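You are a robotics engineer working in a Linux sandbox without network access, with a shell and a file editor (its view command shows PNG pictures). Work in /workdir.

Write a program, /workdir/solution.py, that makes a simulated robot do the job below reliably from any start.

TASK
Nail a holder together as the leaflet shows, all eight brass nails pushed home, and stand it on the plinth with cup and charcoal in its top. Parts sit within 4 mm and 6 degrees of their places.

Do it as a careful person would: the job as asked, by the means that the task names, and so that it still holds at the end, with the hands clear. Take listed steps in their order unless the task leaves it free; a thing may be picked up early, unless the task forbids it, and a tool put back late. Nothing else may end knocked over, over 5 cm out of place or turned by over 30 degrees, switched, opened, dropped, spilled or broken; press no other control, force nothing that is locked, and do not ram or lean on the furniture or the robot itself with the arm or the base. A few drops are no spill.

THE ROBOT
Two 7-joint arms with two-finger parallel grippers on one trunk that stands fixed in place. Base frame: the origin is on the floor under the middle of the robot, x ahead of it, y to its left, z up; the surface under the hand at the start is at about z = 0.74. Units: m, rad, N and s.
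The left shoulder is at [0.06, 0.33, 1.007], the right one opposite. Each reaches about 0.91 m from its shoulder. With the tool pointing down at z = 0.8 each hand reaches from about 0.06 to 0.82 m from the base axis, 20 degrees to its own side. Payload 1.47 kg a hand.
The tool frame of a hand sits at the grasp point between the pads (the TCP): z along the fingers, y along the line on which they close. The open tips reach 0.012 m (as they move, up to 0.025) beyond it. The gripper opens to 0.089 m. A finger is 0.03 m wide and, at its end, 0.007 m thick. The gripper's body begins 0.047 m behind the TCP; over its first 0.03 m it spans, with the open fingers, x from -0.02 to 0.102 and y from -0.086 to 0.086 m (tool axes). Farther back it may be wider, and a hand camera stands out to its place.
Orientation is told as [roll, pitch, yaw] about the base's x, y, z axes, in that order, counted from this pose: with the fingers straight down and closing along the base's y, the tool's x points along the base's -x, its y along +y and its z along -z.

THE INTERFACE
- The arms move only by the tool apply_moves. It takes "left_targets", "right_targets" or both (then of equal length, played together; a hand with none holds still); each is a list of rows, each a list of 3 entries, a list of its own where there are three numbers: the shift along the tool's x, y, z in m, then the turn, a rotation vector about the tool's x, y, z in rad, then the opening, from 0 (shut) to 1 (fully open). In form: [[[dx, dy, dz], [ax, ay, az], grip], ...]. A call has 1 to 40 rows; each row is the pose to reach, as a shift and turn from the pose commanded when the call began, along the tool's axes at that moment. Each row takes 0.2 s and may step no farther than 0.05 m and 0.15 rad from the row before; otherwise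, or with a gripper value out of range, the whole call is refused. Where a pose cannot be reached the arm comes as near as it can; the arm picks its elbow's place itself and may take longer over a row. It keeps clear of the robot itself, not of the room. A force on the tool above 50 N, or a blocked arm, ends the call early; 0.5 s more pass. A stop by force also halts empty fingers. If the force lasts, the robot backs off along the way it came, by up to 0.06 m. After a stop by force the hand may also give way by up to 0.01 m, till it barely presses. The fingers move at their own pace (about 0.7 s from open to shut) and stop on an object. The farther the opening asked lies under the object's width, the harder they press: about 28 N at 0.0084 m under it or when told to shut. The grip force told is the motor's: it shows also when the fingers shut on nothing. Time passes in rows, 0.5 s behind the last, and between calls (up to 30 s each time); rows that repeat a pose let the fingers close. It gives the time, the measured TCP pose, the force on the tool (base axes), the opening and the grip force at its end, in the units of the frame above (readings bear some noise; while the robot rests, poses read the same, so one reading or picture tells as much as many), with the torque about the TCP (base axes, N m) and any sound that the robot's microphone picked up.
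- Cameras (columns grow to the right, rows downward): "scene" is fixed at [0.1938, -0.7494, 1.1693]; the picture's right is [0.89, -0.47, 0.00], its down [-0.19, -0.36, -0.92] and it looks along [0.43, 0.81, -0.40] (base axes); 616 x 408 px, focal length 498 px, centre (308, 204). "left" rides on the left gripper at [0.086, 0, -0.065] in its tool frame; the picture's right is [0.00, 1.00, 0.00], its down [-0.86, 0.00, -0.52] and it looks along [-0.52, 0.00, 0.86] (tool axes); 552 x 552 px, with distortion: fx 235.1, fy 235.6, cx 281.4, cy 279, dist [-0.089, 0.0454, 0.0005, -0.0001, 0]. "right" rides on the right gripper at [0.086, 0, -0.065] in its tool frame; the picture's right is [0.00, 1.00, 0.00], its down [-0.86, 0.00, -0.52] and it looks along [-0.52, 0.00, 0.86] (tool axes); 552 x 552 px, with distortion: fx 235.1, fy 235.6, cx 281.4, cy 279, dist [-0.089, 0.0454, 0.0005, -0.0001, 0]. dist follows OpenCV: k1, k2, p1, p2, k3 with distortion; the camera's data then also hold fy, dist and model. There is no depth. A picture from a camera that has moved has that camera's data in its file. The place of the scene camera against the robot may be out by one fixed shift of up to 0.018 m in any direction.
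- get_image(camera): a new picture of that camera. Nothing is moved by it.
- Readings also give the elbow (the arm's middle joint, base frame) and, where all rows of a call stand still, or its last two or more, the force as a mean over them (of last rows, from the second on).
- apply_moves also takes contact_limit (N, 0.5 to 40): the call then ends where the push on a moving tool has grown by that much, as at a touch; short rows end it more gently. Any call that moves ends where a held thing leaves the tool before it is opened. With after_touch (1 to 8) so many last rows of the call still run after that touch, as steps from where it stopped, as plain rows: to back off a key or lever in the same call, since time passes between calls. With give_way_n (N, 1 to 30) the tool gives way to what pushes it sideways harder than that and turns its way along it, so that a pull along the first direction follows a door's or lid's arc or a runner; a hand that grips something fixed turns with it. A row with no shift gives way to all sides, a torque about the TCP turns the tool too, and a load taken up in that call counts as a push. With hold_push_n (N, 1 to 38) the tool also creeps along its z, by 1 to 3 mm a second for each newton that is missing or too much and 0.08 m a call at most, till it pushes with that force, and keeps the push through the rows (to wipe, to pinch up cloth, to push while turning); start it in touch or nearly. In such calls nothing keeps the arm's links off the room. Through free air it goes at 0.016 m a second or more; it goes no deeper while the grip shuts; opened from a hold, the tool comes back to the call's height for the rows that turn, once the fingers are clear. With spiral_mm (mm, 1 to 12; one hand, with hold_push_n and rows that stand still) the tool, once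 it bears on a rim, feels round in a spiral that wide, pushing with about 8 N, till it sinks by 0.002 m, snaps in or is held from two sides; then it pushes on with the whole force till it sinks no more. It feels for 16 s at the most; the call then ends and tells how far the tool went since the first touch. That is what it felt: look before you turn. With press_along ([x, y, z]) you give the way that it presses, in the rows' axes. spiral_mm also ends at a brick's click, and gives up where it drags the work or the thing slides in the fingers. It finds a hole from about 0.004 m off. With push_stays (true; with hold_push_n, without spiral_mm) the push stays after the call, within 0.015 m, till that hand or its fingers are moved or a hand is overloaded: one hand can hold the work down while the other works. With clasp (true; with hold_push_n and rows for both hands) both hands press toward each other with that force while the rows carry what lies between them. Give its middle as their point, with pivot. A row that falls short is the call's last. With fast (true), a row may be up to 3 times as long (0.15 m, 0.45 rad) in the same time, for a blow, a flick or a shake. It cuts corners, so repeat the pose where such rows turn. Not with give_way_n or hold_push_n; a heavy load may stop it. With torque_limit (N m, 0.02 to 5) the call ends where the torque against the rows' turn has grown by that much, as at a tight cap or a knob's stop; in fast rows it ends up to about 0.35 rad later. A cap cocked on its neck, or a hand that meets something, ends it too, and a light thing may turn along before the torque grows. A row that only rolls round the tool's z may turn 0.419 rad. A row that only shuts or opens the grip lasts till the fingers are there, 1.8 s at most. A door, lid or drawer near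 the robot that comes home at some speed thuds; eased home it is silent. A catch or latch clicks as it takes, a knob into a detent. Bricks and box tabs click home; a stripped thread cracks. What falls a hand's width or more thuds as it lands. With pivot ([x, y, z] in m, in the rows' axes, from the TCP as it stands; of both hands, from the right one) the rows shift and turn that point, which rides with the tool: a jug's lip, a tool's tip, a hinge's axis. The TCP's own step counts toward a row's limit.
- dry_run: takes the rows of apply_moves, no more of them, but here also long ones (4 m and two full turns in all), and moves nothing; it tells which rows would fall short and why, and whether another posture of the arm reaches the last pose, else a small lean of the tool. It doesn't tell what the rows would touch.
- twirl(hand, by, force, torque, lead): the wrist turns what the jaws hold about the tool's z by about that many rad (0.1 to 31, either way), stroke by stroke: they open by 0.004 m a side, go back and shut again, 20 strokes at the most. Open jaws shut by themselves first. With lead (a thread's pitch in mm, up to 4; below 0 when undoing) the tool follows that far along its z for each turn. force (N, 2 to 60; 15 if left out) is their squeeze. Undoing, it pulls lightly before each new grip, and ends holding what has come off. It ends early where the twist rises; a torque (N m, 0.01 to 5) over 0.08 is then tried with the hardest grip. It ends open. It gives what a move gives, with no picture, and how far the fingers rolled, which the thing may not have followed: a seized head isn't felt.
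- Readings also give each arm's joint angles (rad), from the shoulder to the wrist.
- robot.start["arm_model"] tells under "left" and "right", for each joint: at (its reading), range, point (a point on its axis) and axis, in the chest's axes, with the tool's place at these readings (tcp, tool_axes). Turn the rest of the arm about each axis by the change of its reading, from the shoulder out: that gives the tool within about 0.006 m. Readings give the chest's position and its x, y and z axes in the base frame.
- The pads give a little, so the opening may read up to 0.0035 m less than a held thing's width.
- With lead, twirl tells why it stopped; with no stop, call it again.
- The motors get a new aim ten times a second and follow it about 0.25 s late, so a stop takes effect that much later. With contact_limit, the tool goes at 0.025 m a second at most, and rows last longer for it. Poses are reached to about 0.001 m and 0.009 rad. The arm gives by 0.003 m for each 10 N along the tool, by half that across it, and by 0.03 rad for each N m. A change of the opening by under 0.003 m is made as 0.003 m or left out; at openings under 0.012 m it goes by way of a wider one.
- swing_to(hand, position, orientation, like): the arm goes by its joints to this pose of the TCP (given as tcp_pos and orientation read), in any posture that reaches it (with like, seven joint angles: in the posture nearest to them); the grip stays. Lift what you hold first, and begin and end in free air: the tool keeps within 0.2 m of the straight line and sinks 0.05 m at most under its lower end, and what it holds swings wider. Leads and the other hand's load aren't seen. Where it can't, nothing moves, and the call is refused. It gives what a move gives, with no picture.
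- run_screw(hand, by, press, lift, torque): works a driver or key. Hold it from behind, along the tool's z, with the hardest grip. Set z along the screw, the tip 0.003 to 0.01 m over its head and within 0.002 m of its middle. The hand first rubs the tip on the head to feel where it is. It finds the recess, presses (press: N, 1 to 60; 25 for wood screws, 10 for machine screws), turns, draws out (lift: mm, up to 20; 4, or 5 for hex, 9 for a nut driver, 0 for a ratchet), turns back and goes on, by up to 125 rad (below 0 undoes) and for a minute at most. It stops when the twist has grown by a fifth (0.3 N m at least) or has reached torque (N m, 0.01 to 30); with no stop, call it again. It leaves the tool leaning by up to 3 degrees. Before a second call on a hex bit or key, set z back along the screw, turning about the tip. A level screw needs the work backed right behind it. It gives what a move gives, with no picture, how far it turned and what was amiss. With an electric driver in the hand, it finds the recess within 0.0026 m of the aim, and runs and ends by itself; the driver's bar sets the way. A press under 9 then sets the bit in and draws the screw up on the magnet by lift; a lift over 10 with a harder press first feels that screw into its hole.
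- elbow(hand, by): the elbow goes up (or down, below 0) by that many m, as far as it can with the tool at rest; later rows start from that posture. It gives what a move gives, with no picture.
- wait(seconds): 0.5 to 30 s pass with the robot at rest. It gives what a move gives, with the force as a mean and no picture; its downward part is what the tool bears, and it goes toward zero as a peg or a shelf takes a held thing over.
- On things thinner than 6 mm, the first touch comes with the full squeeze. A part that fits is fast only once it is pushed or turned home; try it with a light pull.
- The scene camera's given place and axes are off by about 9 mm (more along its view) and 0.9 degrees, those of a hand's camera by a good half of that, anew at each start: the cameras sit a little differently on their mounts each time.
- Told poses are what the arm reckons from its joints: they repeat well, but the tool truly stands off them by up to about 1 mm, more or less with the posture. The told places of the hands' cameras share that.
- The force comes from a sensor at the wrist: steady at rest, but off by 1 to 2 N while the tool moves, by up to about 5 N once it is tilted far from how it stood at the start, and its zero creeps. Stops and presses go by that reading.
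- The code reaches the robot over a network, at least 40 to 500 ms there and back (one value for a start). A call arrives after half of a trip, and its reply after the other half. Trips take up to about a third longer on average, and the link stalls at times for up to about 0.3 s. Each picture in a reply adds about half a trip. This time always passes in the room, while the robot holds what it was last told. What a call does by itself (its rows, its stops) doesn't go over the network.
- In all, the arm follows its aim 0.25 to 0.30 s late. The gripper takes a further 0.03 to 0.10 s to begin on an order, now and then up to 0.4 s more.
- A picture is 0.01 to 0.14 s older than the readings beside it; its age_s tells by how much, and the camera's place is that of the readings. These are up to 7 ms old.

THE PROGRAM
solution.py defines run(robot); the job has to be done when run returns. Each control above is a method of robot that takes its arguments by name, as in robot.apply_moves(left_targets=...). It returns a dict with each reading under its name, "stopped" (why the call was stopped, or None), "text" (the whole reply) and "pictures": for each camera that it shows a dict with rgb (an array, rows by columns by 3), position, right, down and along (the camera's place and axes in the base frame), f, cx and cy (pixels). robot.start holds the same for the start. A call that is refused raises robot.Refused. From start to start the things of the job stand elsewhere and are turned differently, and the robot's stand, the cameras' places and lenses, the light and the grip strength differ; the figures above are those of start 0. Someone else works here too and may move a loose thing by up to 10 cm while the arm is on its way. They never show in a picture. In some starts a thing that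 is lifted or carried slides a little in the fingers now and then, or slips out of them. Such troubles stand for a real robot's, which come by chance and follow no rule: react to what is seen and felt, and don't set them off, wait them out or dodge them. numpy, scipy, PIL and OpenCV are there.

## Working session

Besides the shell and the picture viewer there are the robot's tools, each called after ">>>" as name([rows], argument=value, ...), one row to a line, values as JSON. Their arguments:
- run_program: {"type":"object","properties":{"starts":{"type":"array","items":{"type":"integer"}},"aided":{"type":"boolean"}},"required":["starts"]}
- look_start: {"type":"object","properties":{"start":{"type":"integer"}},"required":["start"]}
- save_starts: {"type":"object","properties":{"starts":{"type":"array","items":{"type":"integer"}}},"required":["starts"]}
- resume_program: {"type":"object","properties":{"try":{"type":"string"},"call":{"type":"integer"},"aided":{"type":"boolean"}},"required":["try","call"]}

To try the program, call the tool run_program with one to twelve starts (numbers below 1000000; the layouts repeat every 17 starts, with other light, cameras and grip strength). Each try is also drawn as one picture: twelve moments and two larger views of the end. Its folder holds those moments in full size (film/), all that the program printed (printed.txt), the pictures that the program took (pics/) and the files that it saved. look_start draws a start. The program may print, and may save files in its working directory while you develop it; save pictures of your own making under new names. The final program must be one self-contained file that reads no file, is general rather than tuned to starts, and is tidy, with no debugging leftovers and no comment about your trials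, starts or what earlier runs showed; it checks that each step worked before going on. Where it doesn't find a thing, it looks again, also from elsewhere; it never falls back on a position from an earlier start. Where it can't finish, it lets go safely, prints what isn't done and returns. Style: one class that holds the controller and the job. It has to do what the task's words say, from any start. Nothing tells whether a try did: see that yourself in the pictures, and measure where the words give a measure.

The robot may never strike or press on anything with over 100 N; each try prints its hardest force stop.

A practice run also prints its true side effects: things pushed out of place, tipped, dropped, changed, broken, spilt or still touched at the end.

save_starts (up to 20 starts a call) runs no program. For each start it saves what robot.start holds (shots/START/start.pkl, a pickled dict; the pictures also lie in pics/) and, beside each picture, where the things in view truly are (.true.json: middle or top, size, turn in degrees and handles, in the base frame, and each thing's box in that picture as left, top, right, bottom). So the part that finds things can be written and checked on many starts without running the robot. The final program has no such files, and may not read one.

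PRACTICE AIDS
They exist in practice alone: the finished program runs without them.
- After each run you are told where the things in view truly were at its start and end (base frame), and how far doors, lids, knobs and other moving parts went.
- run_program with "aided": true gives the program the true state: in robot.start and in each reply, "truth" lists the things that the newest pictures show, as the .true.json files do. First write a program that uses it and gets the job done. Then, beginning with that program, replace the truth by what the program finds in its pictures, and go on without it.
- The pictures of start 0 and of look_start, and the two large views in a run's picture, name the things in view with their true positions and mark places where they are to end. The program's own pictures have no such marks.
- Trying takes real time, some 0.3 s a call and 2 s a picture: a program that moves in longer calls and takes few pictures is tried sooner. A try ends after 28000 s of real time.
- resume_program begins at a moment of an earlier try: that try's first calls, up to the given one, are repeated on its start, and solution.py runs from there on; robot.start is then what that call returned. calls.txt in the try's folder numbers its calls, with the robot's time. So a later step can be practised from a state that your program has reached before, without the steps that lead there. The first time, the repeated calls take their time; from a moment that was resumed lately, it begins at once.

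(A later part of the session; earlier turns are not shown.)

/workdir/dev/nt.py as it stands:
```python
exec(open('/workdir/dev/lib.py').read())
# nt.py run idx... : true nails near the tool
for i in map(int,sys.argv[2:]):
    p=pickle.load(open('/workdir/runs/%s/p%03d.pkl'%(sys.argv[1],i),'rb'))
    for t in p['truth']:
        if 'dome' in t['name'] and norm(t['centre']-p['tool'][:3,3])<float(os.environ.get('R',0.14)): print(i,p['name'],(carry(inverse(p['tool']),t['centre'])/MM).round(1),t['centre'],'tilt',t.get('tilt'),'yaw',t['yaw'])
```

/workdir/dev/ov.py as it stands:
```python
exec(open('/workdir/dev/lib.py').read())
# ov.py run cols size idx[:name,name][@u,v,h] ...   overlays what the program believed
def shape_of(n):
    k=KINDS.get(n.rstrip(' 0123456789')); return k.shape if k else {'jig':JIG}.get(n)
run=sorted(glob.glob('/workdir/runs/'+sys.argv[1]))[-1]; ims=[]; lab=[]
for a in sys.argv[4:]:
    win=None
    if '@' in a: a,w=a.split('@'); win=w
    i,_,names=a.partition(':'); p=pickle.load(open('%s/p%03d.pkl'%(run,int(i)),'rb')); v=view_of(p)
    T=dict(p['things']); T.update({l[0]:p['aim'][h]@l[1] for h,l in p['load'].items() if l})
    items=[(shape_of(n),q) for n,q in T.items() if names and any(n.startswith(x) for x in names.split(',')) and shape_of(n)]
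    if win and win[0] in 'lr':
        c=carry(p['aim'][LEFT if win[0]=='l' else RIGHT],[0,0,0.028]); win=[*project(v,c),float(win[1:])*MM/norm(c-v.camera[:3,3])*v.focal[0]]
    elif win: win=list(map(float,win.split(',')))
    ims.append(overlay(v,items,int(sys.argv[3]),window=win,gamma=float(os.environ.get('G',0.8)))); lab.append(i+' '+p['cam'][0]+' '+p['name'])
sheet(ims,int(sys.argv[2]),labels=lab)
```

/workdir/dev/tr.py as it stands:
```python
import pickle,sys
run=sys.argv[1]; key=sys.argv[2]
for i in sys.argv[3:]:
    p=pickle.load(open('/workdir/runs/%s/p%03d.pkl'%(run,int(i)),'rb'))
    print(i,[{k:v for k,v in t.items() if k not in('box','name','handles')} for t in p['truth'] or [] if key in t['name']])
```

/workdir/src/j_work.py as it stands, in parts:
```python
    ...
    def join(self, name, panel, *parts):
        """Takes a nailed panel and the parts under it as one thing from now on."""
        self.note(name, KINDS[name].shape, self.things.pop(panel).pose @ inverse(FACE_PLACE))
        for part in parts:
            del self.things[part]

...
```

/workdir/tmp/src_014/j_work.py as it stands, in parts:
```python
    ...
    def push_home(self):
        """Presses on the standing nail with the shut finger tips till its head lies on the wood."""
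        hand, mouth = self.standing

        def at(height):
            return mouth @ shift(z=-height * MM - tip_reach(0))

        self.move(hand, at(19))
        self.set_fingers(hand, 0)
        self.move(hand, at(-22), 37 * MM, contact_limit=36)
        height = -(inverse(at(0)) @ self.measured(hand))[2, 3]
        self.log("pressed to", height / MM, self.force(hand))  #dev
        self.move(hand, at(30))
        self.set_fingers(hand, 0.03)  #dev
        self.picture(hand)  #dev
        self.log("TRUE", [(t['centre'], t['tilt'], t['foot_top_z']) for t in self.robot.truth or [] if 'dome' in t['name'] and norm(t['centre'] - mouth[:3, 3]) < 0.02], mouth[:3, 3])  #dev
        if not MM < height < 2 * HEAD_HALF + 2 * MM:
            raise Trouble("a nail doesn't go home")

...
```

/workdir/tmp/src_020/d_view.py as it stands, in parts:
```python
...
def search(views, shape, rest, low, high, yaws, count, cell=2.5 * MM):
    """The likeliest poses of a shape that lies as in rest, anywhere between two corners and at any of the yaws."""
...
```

>>> run_program(starts=[18,24,27,30], aided=true)

```text
start 18: the program ran to its end; ended at 1157 s after 581 calls; force stops 0; side effects: none; picture: runs/026_start18/film.png
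truly, at the start (base frame, m): small plinth middle [0.607, -0.075, 0.76], turned -90.0 degrees; drilled side panel middle [0.441, 0.482, 0.78], turned -88.0 degrees; drilled side panel middle [0.393, 0.481, 0.78], turned -88.0 degrees; drilled keyhole panel middle [0.702, 0.436, 0.764], turned -152.0 degrees; drilled keyhole panel middle [0.642, 0.546, 0.764], turned -152.0 degrees; tin cup middle [0.574, -0.222, 0.76], turned 88.0 degrees; charcoal tablet middle [0.461, -0.274, 0.748], turned -50.0 degrees; brass dome nail middle [0.4, 0.079, 0.744], turned -108.0 degrees; brass dome nail middle [0.522, -0.311, 0.744], turned 138.0 degrees; brass dome nail middle [0.524, -0.069, 0.744], turned -119.0 degrees; brass dome nail middle [0.389, -0.226, 0.744], turned -62.0 degrees; brass dome nail middle [0.393, 0.031, 0.744], turned -4.0 degrees; brass dome nail middle [0.468, 0.051, 0.744], turned -33.0 degrees; nail block middle [0.462, -0.12, 0.746], turned -90.0 degrees; leaflet middle [0.798, 0.123, 0.873], turned -91.0 degrees; slotted block middle [0.417, 0.481, 0.754], turned -88.0 degrees
truly, at the end (base frame, m): small plinth middle [0.607, -0.075, 0.76], turned -90.0 degrees; drilled side panel middle [0.583, 0.134, 0.802], turned -175.0 degrees; drilled keyhole panel middle [0.583, 0.095, 0.834], turned 180.0 degrees; drilled keyhole panel middle [0.584, 0.095, 0.77], turned -180.0 degrees; tin cup middle [0.574, -0.222, 0.76], turned 88.0 degrees; charcoal tablet middle [0.461, -0.274, 0.748], turned -50.0 degrees; brass dome nail middle [0.522, -0.311, 0.744], turned 138.0 degrees; brass dome nail middle [0.524, -0.069, 0.744], turned -119.0 degrees; brass dome nail middle [0.533, 0.063, 0.837], turned -69.0 degrees; brass dome nail middle [0.408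, 0.025, 0.744], turned -134.0 degrees; slotted block middle [0.416, 0.481, 0.754], turned -88.0 degrees; nail block middle [0.462, -0.12, 0.746], turned -90.0 degrees; panel rest middle [0.673, 0.489, 0.75], turned -62.0 degrees; leaflet middle [0.798, 0.123, 0.873], turned -91.0 degrees
T#279 the right hand missed the fallen nail 9
T#393 the keyhole panel 2 doesn't sit in its place
T#467 a nail doesn't go home
T#485 a nail doesn't go home
T#504 a nail doesn't go home
T#523 a nail doesn't go home
T#542 a nail has left its hole
T#566 the left hand missed the nail 6
Stopped because the left hand missed the nail 6. Not done: push nail 1 home in keyhole panel 2; push nail 2 home in keyhole panel 2; push nail 3 home in keyhole panel 2; push nail 4 home in keyhole panel 2; stand the holder on the plinth; hang the cup in the holder; lay the charcoal in the cup
real 1760 cpu 276

start 24: the program ran to its end; ended at 1859 s after 787 calls; force stops 0; side effects: none; picture: runs/026_start24/film.png
truly, at the start (base frame, m): small plinth middle [0.554, -0.366, 0.76], turned 125.0 degrees; drilled side panel middle [0.335, 0.212, 0.78], turned -90.0 degrees; drilled side panel middle [0.287, 0.211, 0.78], turned -90.0 degrees; drilled keyhole panel middle [0.531, 0.297, 0.764], turned -179.0 degrees; drilled keyhole panel middle [0.529, 0.422, 0.764], turned -179.0 degrees; tin cup middle [0.31, -0.447, 0.76], turned -51.0 degrees; charcoal tablet middle [0.305, -0.149, 0.748], turned -34.0 degrees; brass dome nail middle [0.333, -0.028, 0.744], turned 120.0 degrees; brass dome nail middle [0.444, -0.348, 0.744], turned -159.0 degrees; brass dome nail middle [0.434, -0.407, 0.744], turned 148.0 degrees; brass dome nail middle [0.282, -0.205, 0.744],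 turned 149.0 degrees; brass dome nail middle [0.459, -0.247, 0.744], turned 76.0 degrees; brass dome nail middle [0.346, 0.036, 0.744], turned -70.0 degrees; brass dome nail middle [0.504, -0.27, 0.744], turned 52.0 degrees; leaflet middle [0.697, -0.001, 0.873], turned -90.0 degrees; nail block middle [0.362, -0.27, 0.746], turned -90.0 degrees
truly, at the end (base frame, m): small plinth middle [0.535, -0.339, 0.76], turned 125.0 degrees; drilled side panel middle [0.467, -0.245, 0.785], turned 130.0 degrees; drilled side panel middle [0.52, -0.193, 0.785], turned 140.0 degrees; drilled keyhole panel middle [0.49, -0.215, 0.817], turned 135.0 degrees; drilled keyhole panel middle [0.497, -0.223, 0.753], turned 135.0 degrees; tin cup middle [0.31, -0.447, 0.76], turned -51.0 degrees; charcoal tablet middle [0.305, -0.149, 0.748], turned -34.0 degrees; brass dome nail middle [0.432, -0.204, 0.803], turned -135.0 degrees; brass dome nail middle [0.495, -0.279, 0.826], turned -135.0 degrees; brass dome nail middle [0.479, -0.158, 0.803], turned -164.0 degrees; brass dome nail middle [0.554, -0.221, 0.825], turned 154.0 degrees; nail block middle [0.362, -0.27, 0.746], turned -90.0 degrees; panel rest middle [0.53, 0.357, 0.75], turned -89.0 degrees; slotted block middle [0.31, 0.212, 0.754], turned -90.0 degrees; leaflet middle [0.699, 0.0, 0.873], turned -89.0 degrees; brass thumb nut middle [0.48, 0.65, 0.747], turned -90.0 degrees
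truly, parts that move: light switch turns from -8 (shut) to 8 (open) degrees: 8 at the start, 8 to 8 on the way, 8 at the end
T#180 a nail doesn't go home
T#196 a nail doesn't go home
T#597 the holder isn't where it was
T#648 the holder isn't to be seen
T#708 the plinth isn't where it was
T#748 the right hand met something
T#767 the right hand met something
T#786 the right hand met something
Stopped because the right hand met something. Not done: stand the holder on the plinth; hang the cup in the holder; lay the charcoal in the cup
real 2766 cpu 689

start 27: the program ran to its end; ended at 1203 s after 578 calls; force stops 0; side effects: none; picture: runs/026_start27/film.png
truly, at the start (base frame, m): small plinth middle [0.576, -0.227, 0.76], turned -96.0 degrees; drilled side panel middle [0.47, 0.322, 0.78], turned -98.0 degrees; drilled side panel middle [0.423, 0.328, 0.78], turned -98.0 degrees; drilled keyhole panel middle [0.628, 0.295, 0.764], turned -169.0 degrees; drilled keyhole panel middle [0.603, 0.417, 0.764], turned -169.0 degrees; tin cup middle [0.566, -0.368, 0.76], turned -112.0 degrees; charcoal tablet middle [0.413, -0.065, 0.748], turned 28.0 degrees; brass dome nail middle [0.555, -0.468, 0.744], turned -173.0 degrees; brass dome nail middle [0.641, -0.38, 0.744], turned -63.0 degrees; brass dome nail middle [0.683, -0.445, 0.744], turned 176.0 degrees; brass dome nail middle [0.673, -0.289, 0.744], turned -168.0 degrees; brass dome nail middle [0.42, -0.01, 0.744], turned 172.0 degrees; slotted block middle [0.447, 0.325, 0.754], turned -98.0 degrees; nail block middle [0.462, -0.27, 0.746], turned -90.0 degrees; panel rest middle [0.616, 0.353, 0.75], turned -79.0 degrees; leaflet middle [0.796, -0.01, 0.873], turned -90.0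 degrees
truly, at the end (base frame, m): small plinth middle [0.576, -0.227, 0.76], turned -96.0 degrees; drilled side panel middle [0.584, -0.092, 0.801], turned 175.0 degrees; drilled side panel middle [0.584, -0.016, 0.802], turned -175.0 degrees; drilled keyhole panel middle [0.584, -0.054, 0.834], turned 180.0 degrees; drilled keyhole panel middle [0.584, -0.054, 0.769], turned -180.0 degrees; tin cup middle [0.566, -0.368, 0.76], turned -112.0 degrees; charcoal tablet middle [0.413, -0.065, 0.748], turned 28.0 degrees; brass dome nail middle [0.555, -0.468, 0.744], turned -173.0 degrees; brass dome nail middle [0.532, -0.087, 0.836], turned -114.0 degrees; brass dome nail middle [0.683, -0.445, 0.744], turned 176.0 degrees; slotted block middle [0.446, 0.325, 0.754], turned -98.0 degrees; panel rest middle [0.616, 0.353, 0.75], turned -79.0 degrees; nail block middle [0.462, -0.27, 0.746], turned -90.0 degrees; short slat middle [0.452, 0.66, 0.753], turned 0.0 degrees; brass thumb nut middle [0.58, 0.65, 0.747], turned -90.0 degrees
T#232 a nail doesn't go home
T#251 a nail doesn't go home
T#328 a nail doesn't go home
T#346 a nail doesn't go home
T#475 a nail doesn't go home
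T#495 a nail doesn't go home
T#515 a nail doesn't go home
T#535 a nail doesn't go home
T#556 a nail doesn't go home
T#577 a nail doesn't go home
Stopped because a nail doesn't go home. Not done: push nail 1 home in keyhole panel 2; push nail 2 home in keyhole panel 2; push nail 3 home in keyhole panel 2; push nail 4 home in keyhole panel 2; stand the holder on the plinth; hang the cup in the holder; lay the charcoal in the cup
real 1989 cpu 189

start 30: the program ran to its end; ended at 1728 s after 897 calls; force stops 2, the hardest at 52 N; side effects: none; picture: runs/026_start30/film.png
truly, at the start (base frame, m): small plinth middle [0.615, -0.002, 0.76], turned -100.0 degrees; drilled side panel middle [0.464, 0.499, 0.78], turned -87.0 degrees; drilled side panel middle [0.416, 0.496, 0.78], turned -87.0 degrees; drilled keyhole panel middle [0.59, 0.445, 0.764], turned -178.0 degrees; drilled keyhole panel middle [0.586, 0.57, 0.764], turned -178.0 degrees; tin cup middle [0.614, -0.116, 0.76], turned -180.0 degrees; charcoal tablet middle [0.764, -0.184, 0.748], turned 31.0 degrees; brass dome nail middle [0.436, 0.034, 0.744], turned -126.0 degrees; brass dome nail middle [0.41, -0.071, 0.744], turned -61.0 degrees; brass dome nail middle [0.374, -0.158, 0.744], turned 139.0 degrees; nail block middle [0.462, -0.07, 0.746], turned -90.0 degrees; slotted block middle [0.44, 0.498, 0.754], turned -87.0 degrees; leaflet middle [0.79, 0.203, 0.873], turned -89.0 degrees
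truly, at the end (base frame, m): small plinth middle [0.615, -0.002, 0.76], turned -100.0 degrees; drilled side panel middle [0.578, 0.004, 0.835], turned -10.0 degrees; drilled side panel middle [0.653, -0.009, 0.835], turned 170.0 degrees; drilled keyhole panel middle [0.621, 0.029, 0.836], turned -100.0 degrees; drilled keyhole panel middle [0.61, -0.034, 0.836], turned 80.0 degrees; tin cup middle [0.616, -0.003, 0.884], turned -100.0 degrees; charcoal tablet middle [0.616, -0.002, 0.876], turned 108.0 degrees; slotted block middle [0.44, 0.498, 0.754], turned -87.0 degrees; nail block middle [0.462, -0.07, 0.746], turned -90.0 degrees; panel rest middle [0.588, 0.505, 0.75], turned -88.0 degrees; leaflet middle [0.79, 0.203, 0.873], turned -89.0 degrees
T#137 a nail doesn't go home
T#160 a nail doesn't go home
T#279 a nail doesn't go home
T#296 a nail doesn't go home
T#371 a nail doesn't go home
T#388 a nail doesn't go home
T#438 the trough isn't to be seen in the right hand
T#445 the trough isn't to be seen in the right hand
T#452 the trough isn't to be seen in the right hand
T#856 the cup doesn't come to rest where it should
The holder is nailed together and stands on the plinth with cup and charcoal.
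real 2301 cpu 407
```

```bash
cd /workdir; cat > dev/P <<'E'
#!/bin/bash
# press steps: P run from to
awk -v a=$2 -v b=$3 '{n=substr($1,2)+0} n>=a && n<=b' /workdir/runs/$1/log.txt | python3 -c "
import sys,re
o=[]
for l in sys.stdin:
    m=re.search(r' press (\S+) \[(\S+) (\S+) \S+\] (\S+) \[(\S+) (\S+)\]',l)
    if m: v=[float(x) for x in m.groups()]; o.append('%.1f:%.0fN(%.1f,%.1f|%.0f,%.0f)'%(v[0],v[3],v[1],v[2],v[4],v[5]))
    if 'snap' in l: o.append('SNAP')
    if re.search('pushed to|pressed to',l): print(l.split()[0],' '.join(o),'=>',' '.join(l.split()[2:8]) if 'pushed' in l else 'pressed'); o=[]
"
E
chmod +x dev/P; dev/P 026_start27 0 9999 | cut -c1-620 | sed -n '1,2p;7,10p;15,22p'
```

```text
#114 9.3:-1N(0.1,0.1|-0,-0) 8.8:3N(0.0,0.2|1,-1) 5.2:2N(0.2,0.0|1,0) 4.0:5N(-0.5,0.1|2,-1) 2.9:7N(-0.5,0.3|2,-1) 1.8:10N(-1.0,0.5|3,-2) -0.5:10N(-0.9,0.5|1,-1) => pushed to [0.4702 0.064 15.2655] [-0.1
#122 5.2:0N(0.3,0.8|-0,-0) 5.1:5N(-0.9,-0.1|1,1) SNAP 4.6:9N(-0.9,0.4|2,-1) => pressed
#248 3.7:1N(0.0,0.2|0,-0) 3.6:5N(-0.1,0.6|2,-1) 3.5:8N(-0.3,0.2|2,-0) 3.4:13N(-0.3,0.2|5,-1) 3.4:17N(-0.3,0.6|7,-3) 3.4:21N(-0.4,0.8|8,-2) 3.4:24N(-0.4,0.8|8,-3) 3.3:28N(-0.3,0.7|9,-2) 3.4:32N(-0.6,0.3|11,-3) 3.3:37N(-0.6,0.5|13,-4) 3.3:40N(-0.5,0.6|13,-4) 3.2:44N(-0.2,0.7|14,-5) => pressed
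#267 3.8:0N(-0.2,0.3|-0,0) 3.7:4N(-0.2,-0.1|1,-1) 3.6:8N(-0.3,0.3|1,-0) 3.5:12N(-0.4,0.6|4,-2) 3.4:16N(-0.4,0.5|5,-1) 3.4:20N(-0.4,0.6|7,-3) 3.3:24N(-0.3,0.5|7,-3) 3.3:29N(-0.3,0.5|10,-3) 3.3:32N(-0.3,0.5|10,-3) 3.3:36N(-0.3,0.5|12,-4) 3.3:40N(-0.4,0.5|15,-5) 3.3:44N(-0.4,0.4|15,-5) => pressed
#309 4.7:-1N(-0.0,-0.2|-1,0) 4.8:4N(0.2,0.5|1,-0) 3.0:5N(-0.6,0.7|2,-1) 2.2:8N(-0.9,0.3|3,-0) SNAP -1.0:7N(-0.5,0.1|-1,0) => pushed to [0.4452 0.2681 15.9524] [-1
#325 4.9:1N(-0.2,-0.2|-0,-0) 4.7:4N(-0.8,0.5|0,-0) 4.4:8N(-0.7,0.2|1,-0) 3.6:11N(-0.5,0.1|1,-1) 3.5:16N(-0.5,0.2|3,-2) 3.5:20N(-0.4,0.3|3,-2) 3.4:25N(-0.4,0.3|6,-3) 3.4:29N(-0.4,0.3|6,-3) 3.3:34N(-0.4,0.3|8,-4) 3.3:38N(-0.4,0.3|11,-5) 3.3:42N(-0.4,0.3|11,-5) => pressed
#492 11.9:1N(-0.3,0.3|0,-0) 11.5:5N(-0.1,0.3|0,-1) 11.5:8N(-0.7,0.2|0,-1) 11.0:12N(-0.9,0.4|0,-2) 11.0:14N(-1.4,0.4|0,-1) 10.9:18N(-0.6,0.4|1,-3) 10.9:22N(-0.9,0.4|1,-3) 10.9:24N(-0.4,0.4|0,-3) 10.8:28N(-0.9,0.5|1,-4) 10.8:33N(-0.6,0.3|2,-5) 10.8:35N(-0.9,0.6|1,-5) 11.0:42N(-1.6,0.2|2,-7) => pressed
#512 11.6:1N(0.2,0.2|1,-1) 11.2:4N(-0.9,0.5|1,-1) 11.0:8N(-0.5,0.6|1,-2) 10.8:10N(-0.0,0.4|1,-1) 10.7:15N(-0.3,0.6|2,-2) 10.7:19N(-0.4,0.6|3,-2) 10.6:22N(-1.0,0.7|3,-3) 10.6:24N(-1.4,1.2|2,-2) 10.3:29N(0.5,1.1|4,-2) 10.2:33N(0.5,1.2|6,-2) 10.1:37N(0.3,1.2|6,-1) 9.9:38N(-0.4,1.1|8,-1) 9.8:42N(-1.7,1.1|6,-0) => pressed
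#532 11.3:1N(0.3,0.2|-0,0) 11.2:5N(-1.2,0.2|0,-0) 10.9:7N(-0.0,0.6|0,-0) 11.0:12N(-0.8,0.7|1,-2) 10.6:14N(-0.4,0.7|1,-1) 10.4:19N(-0.1,0.7|3,-2) 10.3:20N(-0.1,0.9|3,-1) 10.2:25N(-0.8,0.9|4,-2) 10.3:28N(-1.3,0.8|4,-1) 10.1:30N(-0.4,1.2|2,0) 10.0:36N(-0.2,1.2|4,-1) 9.8:40N(0.1,1.0|5,-1) 9.8:43N(0.4,1.0|7,-1) => pressed
#553 11.4:1N(-0.0,0.1|0,-0) 11.1:4N(-0.4,0.8|0,-1) 10.9:7N(-0.9,0.6|1,-0) 10.7:10N(-0.2,0.7|1,-1) 10.7:13N(0.5,0.3|2,-1) 10.8:15N(-1.4,0.8|1,-0) 10.6:21N(-1.4,1.1|2,-1) 10.2:24N(0.5,1.0|3,-1) 10.1:29N(0.4,1.1|5,-2) 9.9:33N(0.4,1.1|6,-1) 10.0:37N(-1.2,0.8|6,-1) 10.4:36N(-2.5,0.8|3,-0) 10.2:37N(-2.0,0.4|0,2) 9.4:42N(1.6,0.9|4,-0) => pressed
#574 11.4:1N(0.1,-0.3|-0,-0) 11.3:6N(-0.5,0.6|1,-1) 11.1:7N(-0.5,0.6|0,-1) 10.9:13N(-0.3,0.7|2,-2) 10.9:16N(-0.7,0.7|2,-2) 10.8:19N(-0.5,0.9|2,-3) 10.6:21N(-0.1,1.0|3,-2) 10.1:27N(0.1,0.9|4,-2) 10.0:31N(-0.1,1.0|5,-2) 10.2:35N(-0.7,1.1|5,-2) 10.0:37N(-0.8,1.2|6,-2) 9.5:39N(-0.1,1.0|7,-1) 9.4:40N(0.2,1.0|7,0) 9.6:48N(-0.1,1.1|10,-2) => pressed
```

```bash
cd /workdir && dev/P 026_start27 440 475 | cut -c1-700; dev/P 026_start18 400 467 | cut -c1-700; for s in 24 30; do n=$(grep "STEP push nail 1 home in keyhole panel 2" runs/026_start$s/log.txt | cut -d' ' -f1 | tr -d '#'); dev/P 026_start$s $n $((n+70)) | cut -c1-500; done; dev/G 026_start27 385 476 170 | grep -v "  press"; grep "pic " runs/026_start27/log.txt | tail -12 | cut -c1-50 | tr '\n' ';'
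```

```text
#454 7.5:1N(-0.5,0.2|0,0) 7.1:4N(-0.4,0.1|-0,0) 6.4:8N(-0.4,0.4|1,-1) 6.3:10N(-0.5,0.5|1,-1) 6.2:14N(-0.6,0.7|1,-1) 6.0:17N(-0.8,0.7|0,-0) => pushed to [-0.1273 0.9354 9.095] [2.2
#472 11.8:1N(-0.2,0.6|-0,-0) 11.6:4N(-0.1,0.5|-0,-0) 11.5:8N(-0.3,0.8|-0,-0) 11.1:11N(-1.2,0.3|-0,-1) 11.2:14N(-0.7,1.0|-0,-0) 11.2:18N(-0.3,-0.1|-0,-1) 11.2:20N(-1.1,1.0|-0,-1) 11.2:24N(-0.7,1.3|-0,-1) 11.2:28N(-1.1,0.1|-0,-1) 11.2:29N(-0.8,1.0|-0,-0) 11.2:34N(0.2,0.8|0,-0) 11.0:38N(-1.1,2.3|0,2) 10.9:42N(0.3,1.4|1,2) => pressed
#446 7.3:0N(0.6,0.0|-0,-0) 7.3:5N(-0.7,-0.1|2,-0) 7.0:8N(-1.8,0.6|1,-0) 5.7:10N(-0.8,0.3|-0,-0) 4.5:11N(-1.2,0.3|-2,1) 3.5:14N(-1.7,-0.1|-3,0) 0.9:14N(-0.4,-0.2|-3,-0) -1.3:16N(0.4,0.4|-2,-1) => pushed to [0.4162 0.1582 16.1757] [1.9
#464 11.3:1N(0.1,-0.2|0,0) 11.2:5N(-0.2,0.5|1,-0) 10.9:9N(-0.9,0.7|1,-1) 10.7:12N(-0.9,0.6|1,0) 10.6:15N(-1.0,0.5|1,1) 10.4:19N(-1.1,0.8|0,0) 10.2:23N(-1.3,0.6|1,0) 10.1:27N(-1.3,0.7|1,-0) 10.0:31N(-1.4,0.6|1,-0) 9.9:34N(-1.5,0.5|-1,0) 9.8:38N(-1.4,0.5|-2,0) 9.7:42N(-1.3,0.5|-2,-0) 9.5:46N(-1.3,0.5|-2,-0) => pressed
#400 4.1:-1N(0.1,0.0|0,-0) 4.1:2N(-0.2,0.4|1,-0) 2.9:5N(-0.5,0.5|1,-0) 1.5:7N(-0.5,0.5|0,-0) -0.2:10N(-0.5,0.9|1,-1) => pushed to [0.0081 0.0902 14.9338] [0.9
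#409 6.5:1N(0.2,0.3|0,-0) 6.2:5N(-0.3,0.2|1,-0) 5.6:8N(-0.4,0.6|1,-1) SNAP 3.7:10N(-0.4,0.8|1,-0) => pressed
#570 7.1:0N(0.1,0.6|-0,0) 7.0:5N(-0.1,0.4|1,0) 3.1:3N(-0.7,-0.5|-1,-0) 2.4:6N(-0.5,0.1|0,-1) 1.3:9N(-0.4,0.7|-0,-1) 0.2:13N(-0.5,0.3|2,-1) => pushed to [-0.044 0.0875 14.8193] [0.7
#579 7.1:0N(-0.0,0.2|0,-0) 6.9:5N(-0.5,-0.0|2,-0) 6.3:9N(-0.8,0.7|2,-1) SNAP 3.6:9N(-0.3,0.1|1,-0) => pressed
#391 839s refit trough 0.53 <[582.9 -54.6 896.2] [180 0.3 1.2]> by[0.46 0.16 0.65] [-0.03 -0.06 -1.38] 21
#391 839s base 0.70 <[0.5 0.6 0.2] [0 0.1 0.2]>
#398 856s base 0.64 <[0.1 0.7 0] [0.1 0.1 0.1]>
#398 856s sits trough 0.74 <[1.5 -0.2 1.4] [0.1 -0.7 0.1]>
#398 856s === STEP lay keyhole panel 2 on
#398 856s fetch keyhole panel 2 left 0.0 g1 left 0.1 g1
#400 861s refit keyhole panel 2 0.90 <[626.8 293.6 763.8] [0.1 0.1 11.3]> by[0.02 -0.47 -0.57] [0.01 0.08 -0.00] 4
#409 880s refit keyhole panel 2 0.89 <[582 -54.4 859.3] [0 -3.5 0.1]> by[0.14 -0.23 -0.11] [0.01 -0.15 -0.08] 5
#409 880s base 0.74 <[-0 -0.5 0.5] [0.1 0.1 -0.2]>
#415 892s base 0.78 <[0.1 -0.5 0.5] [0.1 0.1 -0.2]>
#415 892s sits keyhole panel 2 0.89 <[0.3 -0.4 -0.1] [0 0.5 -0.1]>
#415 892s === STEP push nail 1 home in keyhole panel 2
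#415 892s fetch nail 1 right 0.0 g15 left 0.3 g0
#418 902s refit nail 1 0.93 <[636.4 -370.4 743.6] [161.2 89.9 97.6]> by[-0.77 1.99 -0.93] [0.05 0.00 -0.28] True
#431 930s refit nail 1 0.85 <[422.9 -142.2 839.4] [159.3 43.2 100.7]> by[-1.22 -1.15 1.24] [-0 -0 0] True
#441 949s refit nail 1 0.83 <[530.6 -82.2 864.7] [177.1 -1.1 89.7]> by[-0.40 0.24 -0] [0.82 -0 -0] True
#445 958s refit keyhole panel 2 0.87 <[581.5 -55.6 834.1] [0.2 -3 -0.3]> by[-1.11 0.01 -0.05] [0.09 -0.01 0.01] 3
#445 958s hole [-0.49 0.00 -0.02] 0.27
#445 958s refit nail 1 0.79 <[532.7 -88.9 863.5] [177 -1.2 89.8]> by[1.73 -0.29 0.00] [0.87 -0 -0] True
#445 958s in hand <[1.7 -0 20] [0 1.7 -90]> nominal <[0 0 20.6] [0 0 -90]>
#454 975s pushed to [-0.12 0.93 9.09] [2.2 -1.2 0.5] lean 0
#472 1005s pressed to 11.59 [-0.6 0 2.8] False
#475 1008s TROUBLE a nail doesn't go home 
#415 892s   . pic 56 l place<persist;#418 902s   . pic 57 r take<fetch;#429 927s   . pic 58 l hand_over<fetch;#431 930s   . pic 59 l hand_over<fetch;#441 949s   . pic 60 l set_nail<nail;#445 958s   . pic 61 l set_nail<nail;#475 1008s   . pic 62 l nail<persist;#495 1047s   . pic 63 l nail<persist;#515 1082s   . pic 64 l nail<persist;#535 1119s   . pic 65 l nail<persist;#556 1160s   . pic 66 l nail<persist;#577 1200s   . pic 67 l nail<persist;
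```

```bash
cd /workdir && R=0.06 python3 dev/nt.py 026_start27 61 62 64 67; python3 dev/tr.py 026_start27 drilled 53 56 62 67 | sed "s/'size': \[[^]]*\], //g; s/'//g; s/foot_top_z/z/g"| cut -c1-600; grep "pic " runs/026_start18/log.txt | tail -14 | cut -c1-50 | tr '\n' ';'; grep -h "sits trough\|sits keyhole panel 2" runs/02[046]*/log.txt | cut -d' ' -f3- | sed 's/keyhole panel 2/K/' | paste - - ; python3 dev/ov.py 026_start27 3 520 53:trough,jig@281,260,200 56@281,260,200 62@281,320,70
```

```text
61 set_nail<nail [ 1.  -0.7 29.6] [0.533, -0.088, 0.854] tilt 3 yaw -108.0
62 nail<persist [ 0.2 -2.1 52.2] [0.531, -0.087, 0.837] tilt 15 yaw -110.0
64 nail<persist [ 0.3 -1.5 53.7] [0.531, -0.087, 0.836] tilt 21 yaw -113.0
67 nail<persist [ 1.5 -1.4 53.7] [0.532, -0.087, 0.836] tilt 21 yaw -114.0
53 [{centre: [0.584, -0.091, 0.802], yaw: 175.0, tilt: 90, z: [0.768, 0.835]}, {centre: [0.584, -0.017, 0.802], yaw: -175.0, tilt: 90, z: [0.769, 0.836]}, {centre: [0.628, 0.295, 0.764], yaw: -169.0, tilt: 0, z: [0.76, 0.767]}, {centre: [0.584, -0.054, 0.769], yaw: -180.0, tilt: 176, z: [0.761, 0.778]}]
56 [{centre: [0.584, -0.091, 0.802], yaw: 176.0, tilt: 90, z: [0.768, 0.835]}, {centre: [0.584, -0.017, 0.802], yaw: -175.0, tilt: 90, z: [0.769, 0.836]}, {centre: [0.584, -0.055, 0.834], yaw: 180.0, tilt: 3, z: [0.826, 0.842]}, {centre: [0.584, -0.054, 0.769], yaw: -180.0, tilt: 176, z: [0.761, 0.778]}]
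62 [{centre: [0.584, -0.092, 0.801], yaw: 175.0, tilt: 90, z: [0.768, 0.834]}, {centre: [0.584, -0.017, 0.802], yaw: -175.0, tilt: 90, z: [0.769, 0.836]}, {centre: [0.582, -0.055, 0.834], yaw: -180.0, tilt: 3, z: [0.825, 0.842]}, {centre: [0.584, -0.054, 0.769], yaw: -180.0, tilt: 176, z: [0.761, 0.778]}]
67 [{centre: [0.584, -0.092, 0.801], yaw: 175.0, tilt: 90, z: [0.768, 0.834]}, {centre: [0.584, -0.016, 0.802], yaw: -175.0, tilt: 90, z: [0.769, 0.835]}, {centre: [0.584, -0.054, 0.834], yaw: 180.0, tilt: 3, z: [0.825, 0.842]}, {centre: [0.584, -0.054, 0.769], yaw: -180.0, tilt: 176, z: [0.76, 0.778]}]
#409 852s   . pic 69 l place<persist;#411 864s   . pic 70 r take<fetch;#420 885s   . pic 71 l hand_over<fetch;#422 887s   . pic 72 l hand_over<fetch;#431 901s   . pic 73 l set_nail<nail;#435 909s   . pic 74 l set_nail<nail;#467 954s   . pic 75 l nail<persist;#485 983s   . pic 76 l nail<persist;#504 1012s   . pic 77 l nail<persist;#523 1042s   . pic 78 l nail<persist;#542 1073s   . pic 79 l nail<persist;#549 1094s   . pic 80 r take<fetch;#560 1120s   . pic 81 l hand_over<fetch;#562 1122s   . pic 82 l hand_over<fetch;sits trough 0.8188 <[0.8 0.3 1.2] [0.3 -0.7 -0.2]>	sits trough 0.7789 <[0.4 0.2 1.1] [0.1 -0.7 -0.1]>
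sits K 0.8448 <[0.7 -0.5 -0.3] [-0 0.1 -0.2]>	sits trough 0.8145 <[-0.6 0.4 2] [0.4 -0.4 0.2]>
sits K 0.8605 <[0.4 -0.3 -0.3] [0 0.1 -0]>	sits trough 0.7782 <[-0.3 0 1.4] [0.2 0.4 0.3]>
sits K 0.8948 <[0.4 0.2 -0.5] [-0.1 0.2 0.1]>	sits trough 0.8179 <[0.4 -0.3 1.1] [0.5 -0.5 0.4]>
sits K 0.9108 <[-0 -0.4 -0.5] [-0 0.2 0]>	sits trough 0.7815 <[1.1 0.4 1.6] [0.1 0.4 0.2]>
sits K 0.8233 <[0.8 0.1 -0.3] [-0 0.2 0.1]>	sits trough 0.7462 <[0.9 -0.9 1.9] [0.1 0.7 0.1]>
sits K 0.8622 <[0.3 -0.1 -0.1] [-0 0.1 -0.1]>	sits trough 0.7812 <[0.4 -0.5 1.1] [0 -0.5 0.3]>
sits K 0.8811 <[0.5 -0.4 -0.5] [0 0.1 -0.1]>	sits trough 0.7124 <[0.9 0.4 1.2] [0.1 -0.8 0.8]>
sits K 0.8985 <[-0 -0.2 -0.3] [-0 0.1 0]>	sits trough 0.7175 <[0.4 -0.7 1.4] [-0.3 0.4 0.1]>
sits K 0.8838 <[-0.1 -0.4 -0] [-0.3 0.1 -0]>	sits trough 0.731 <[0.7 -1 2.1] [-0.1 0.8 0.1]>
sits K 0.3528 <[-0.5 -0.3 1.5] [-0.2 -0.4 -1.1]>	sits K 0.7874 <[-0.3 -0.1 1.1] [-0.1 -0.3 -0.1]>
sits trough 0.8 <[0.1 0.7 0.9] [0.3 0.1 0.4]>	sits K 0.8736 <[0.3 -0.2 0.3] [-0 -0.3 -0]>
sits trough 0.7414 <[1.5 -0.2 1.4] [0.1 -0.7 0.1]>	sits K 0.891 <[0.3 -0.4 -0.1] [0 0.5 -0.1]>
sits trough 0.7659 <[0.4 -0.6 1.3] [0.1 0.1 -0.3]>	sits K 0.8656 <[0.4 -0.6 -0] [0 0.2 0]>
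```

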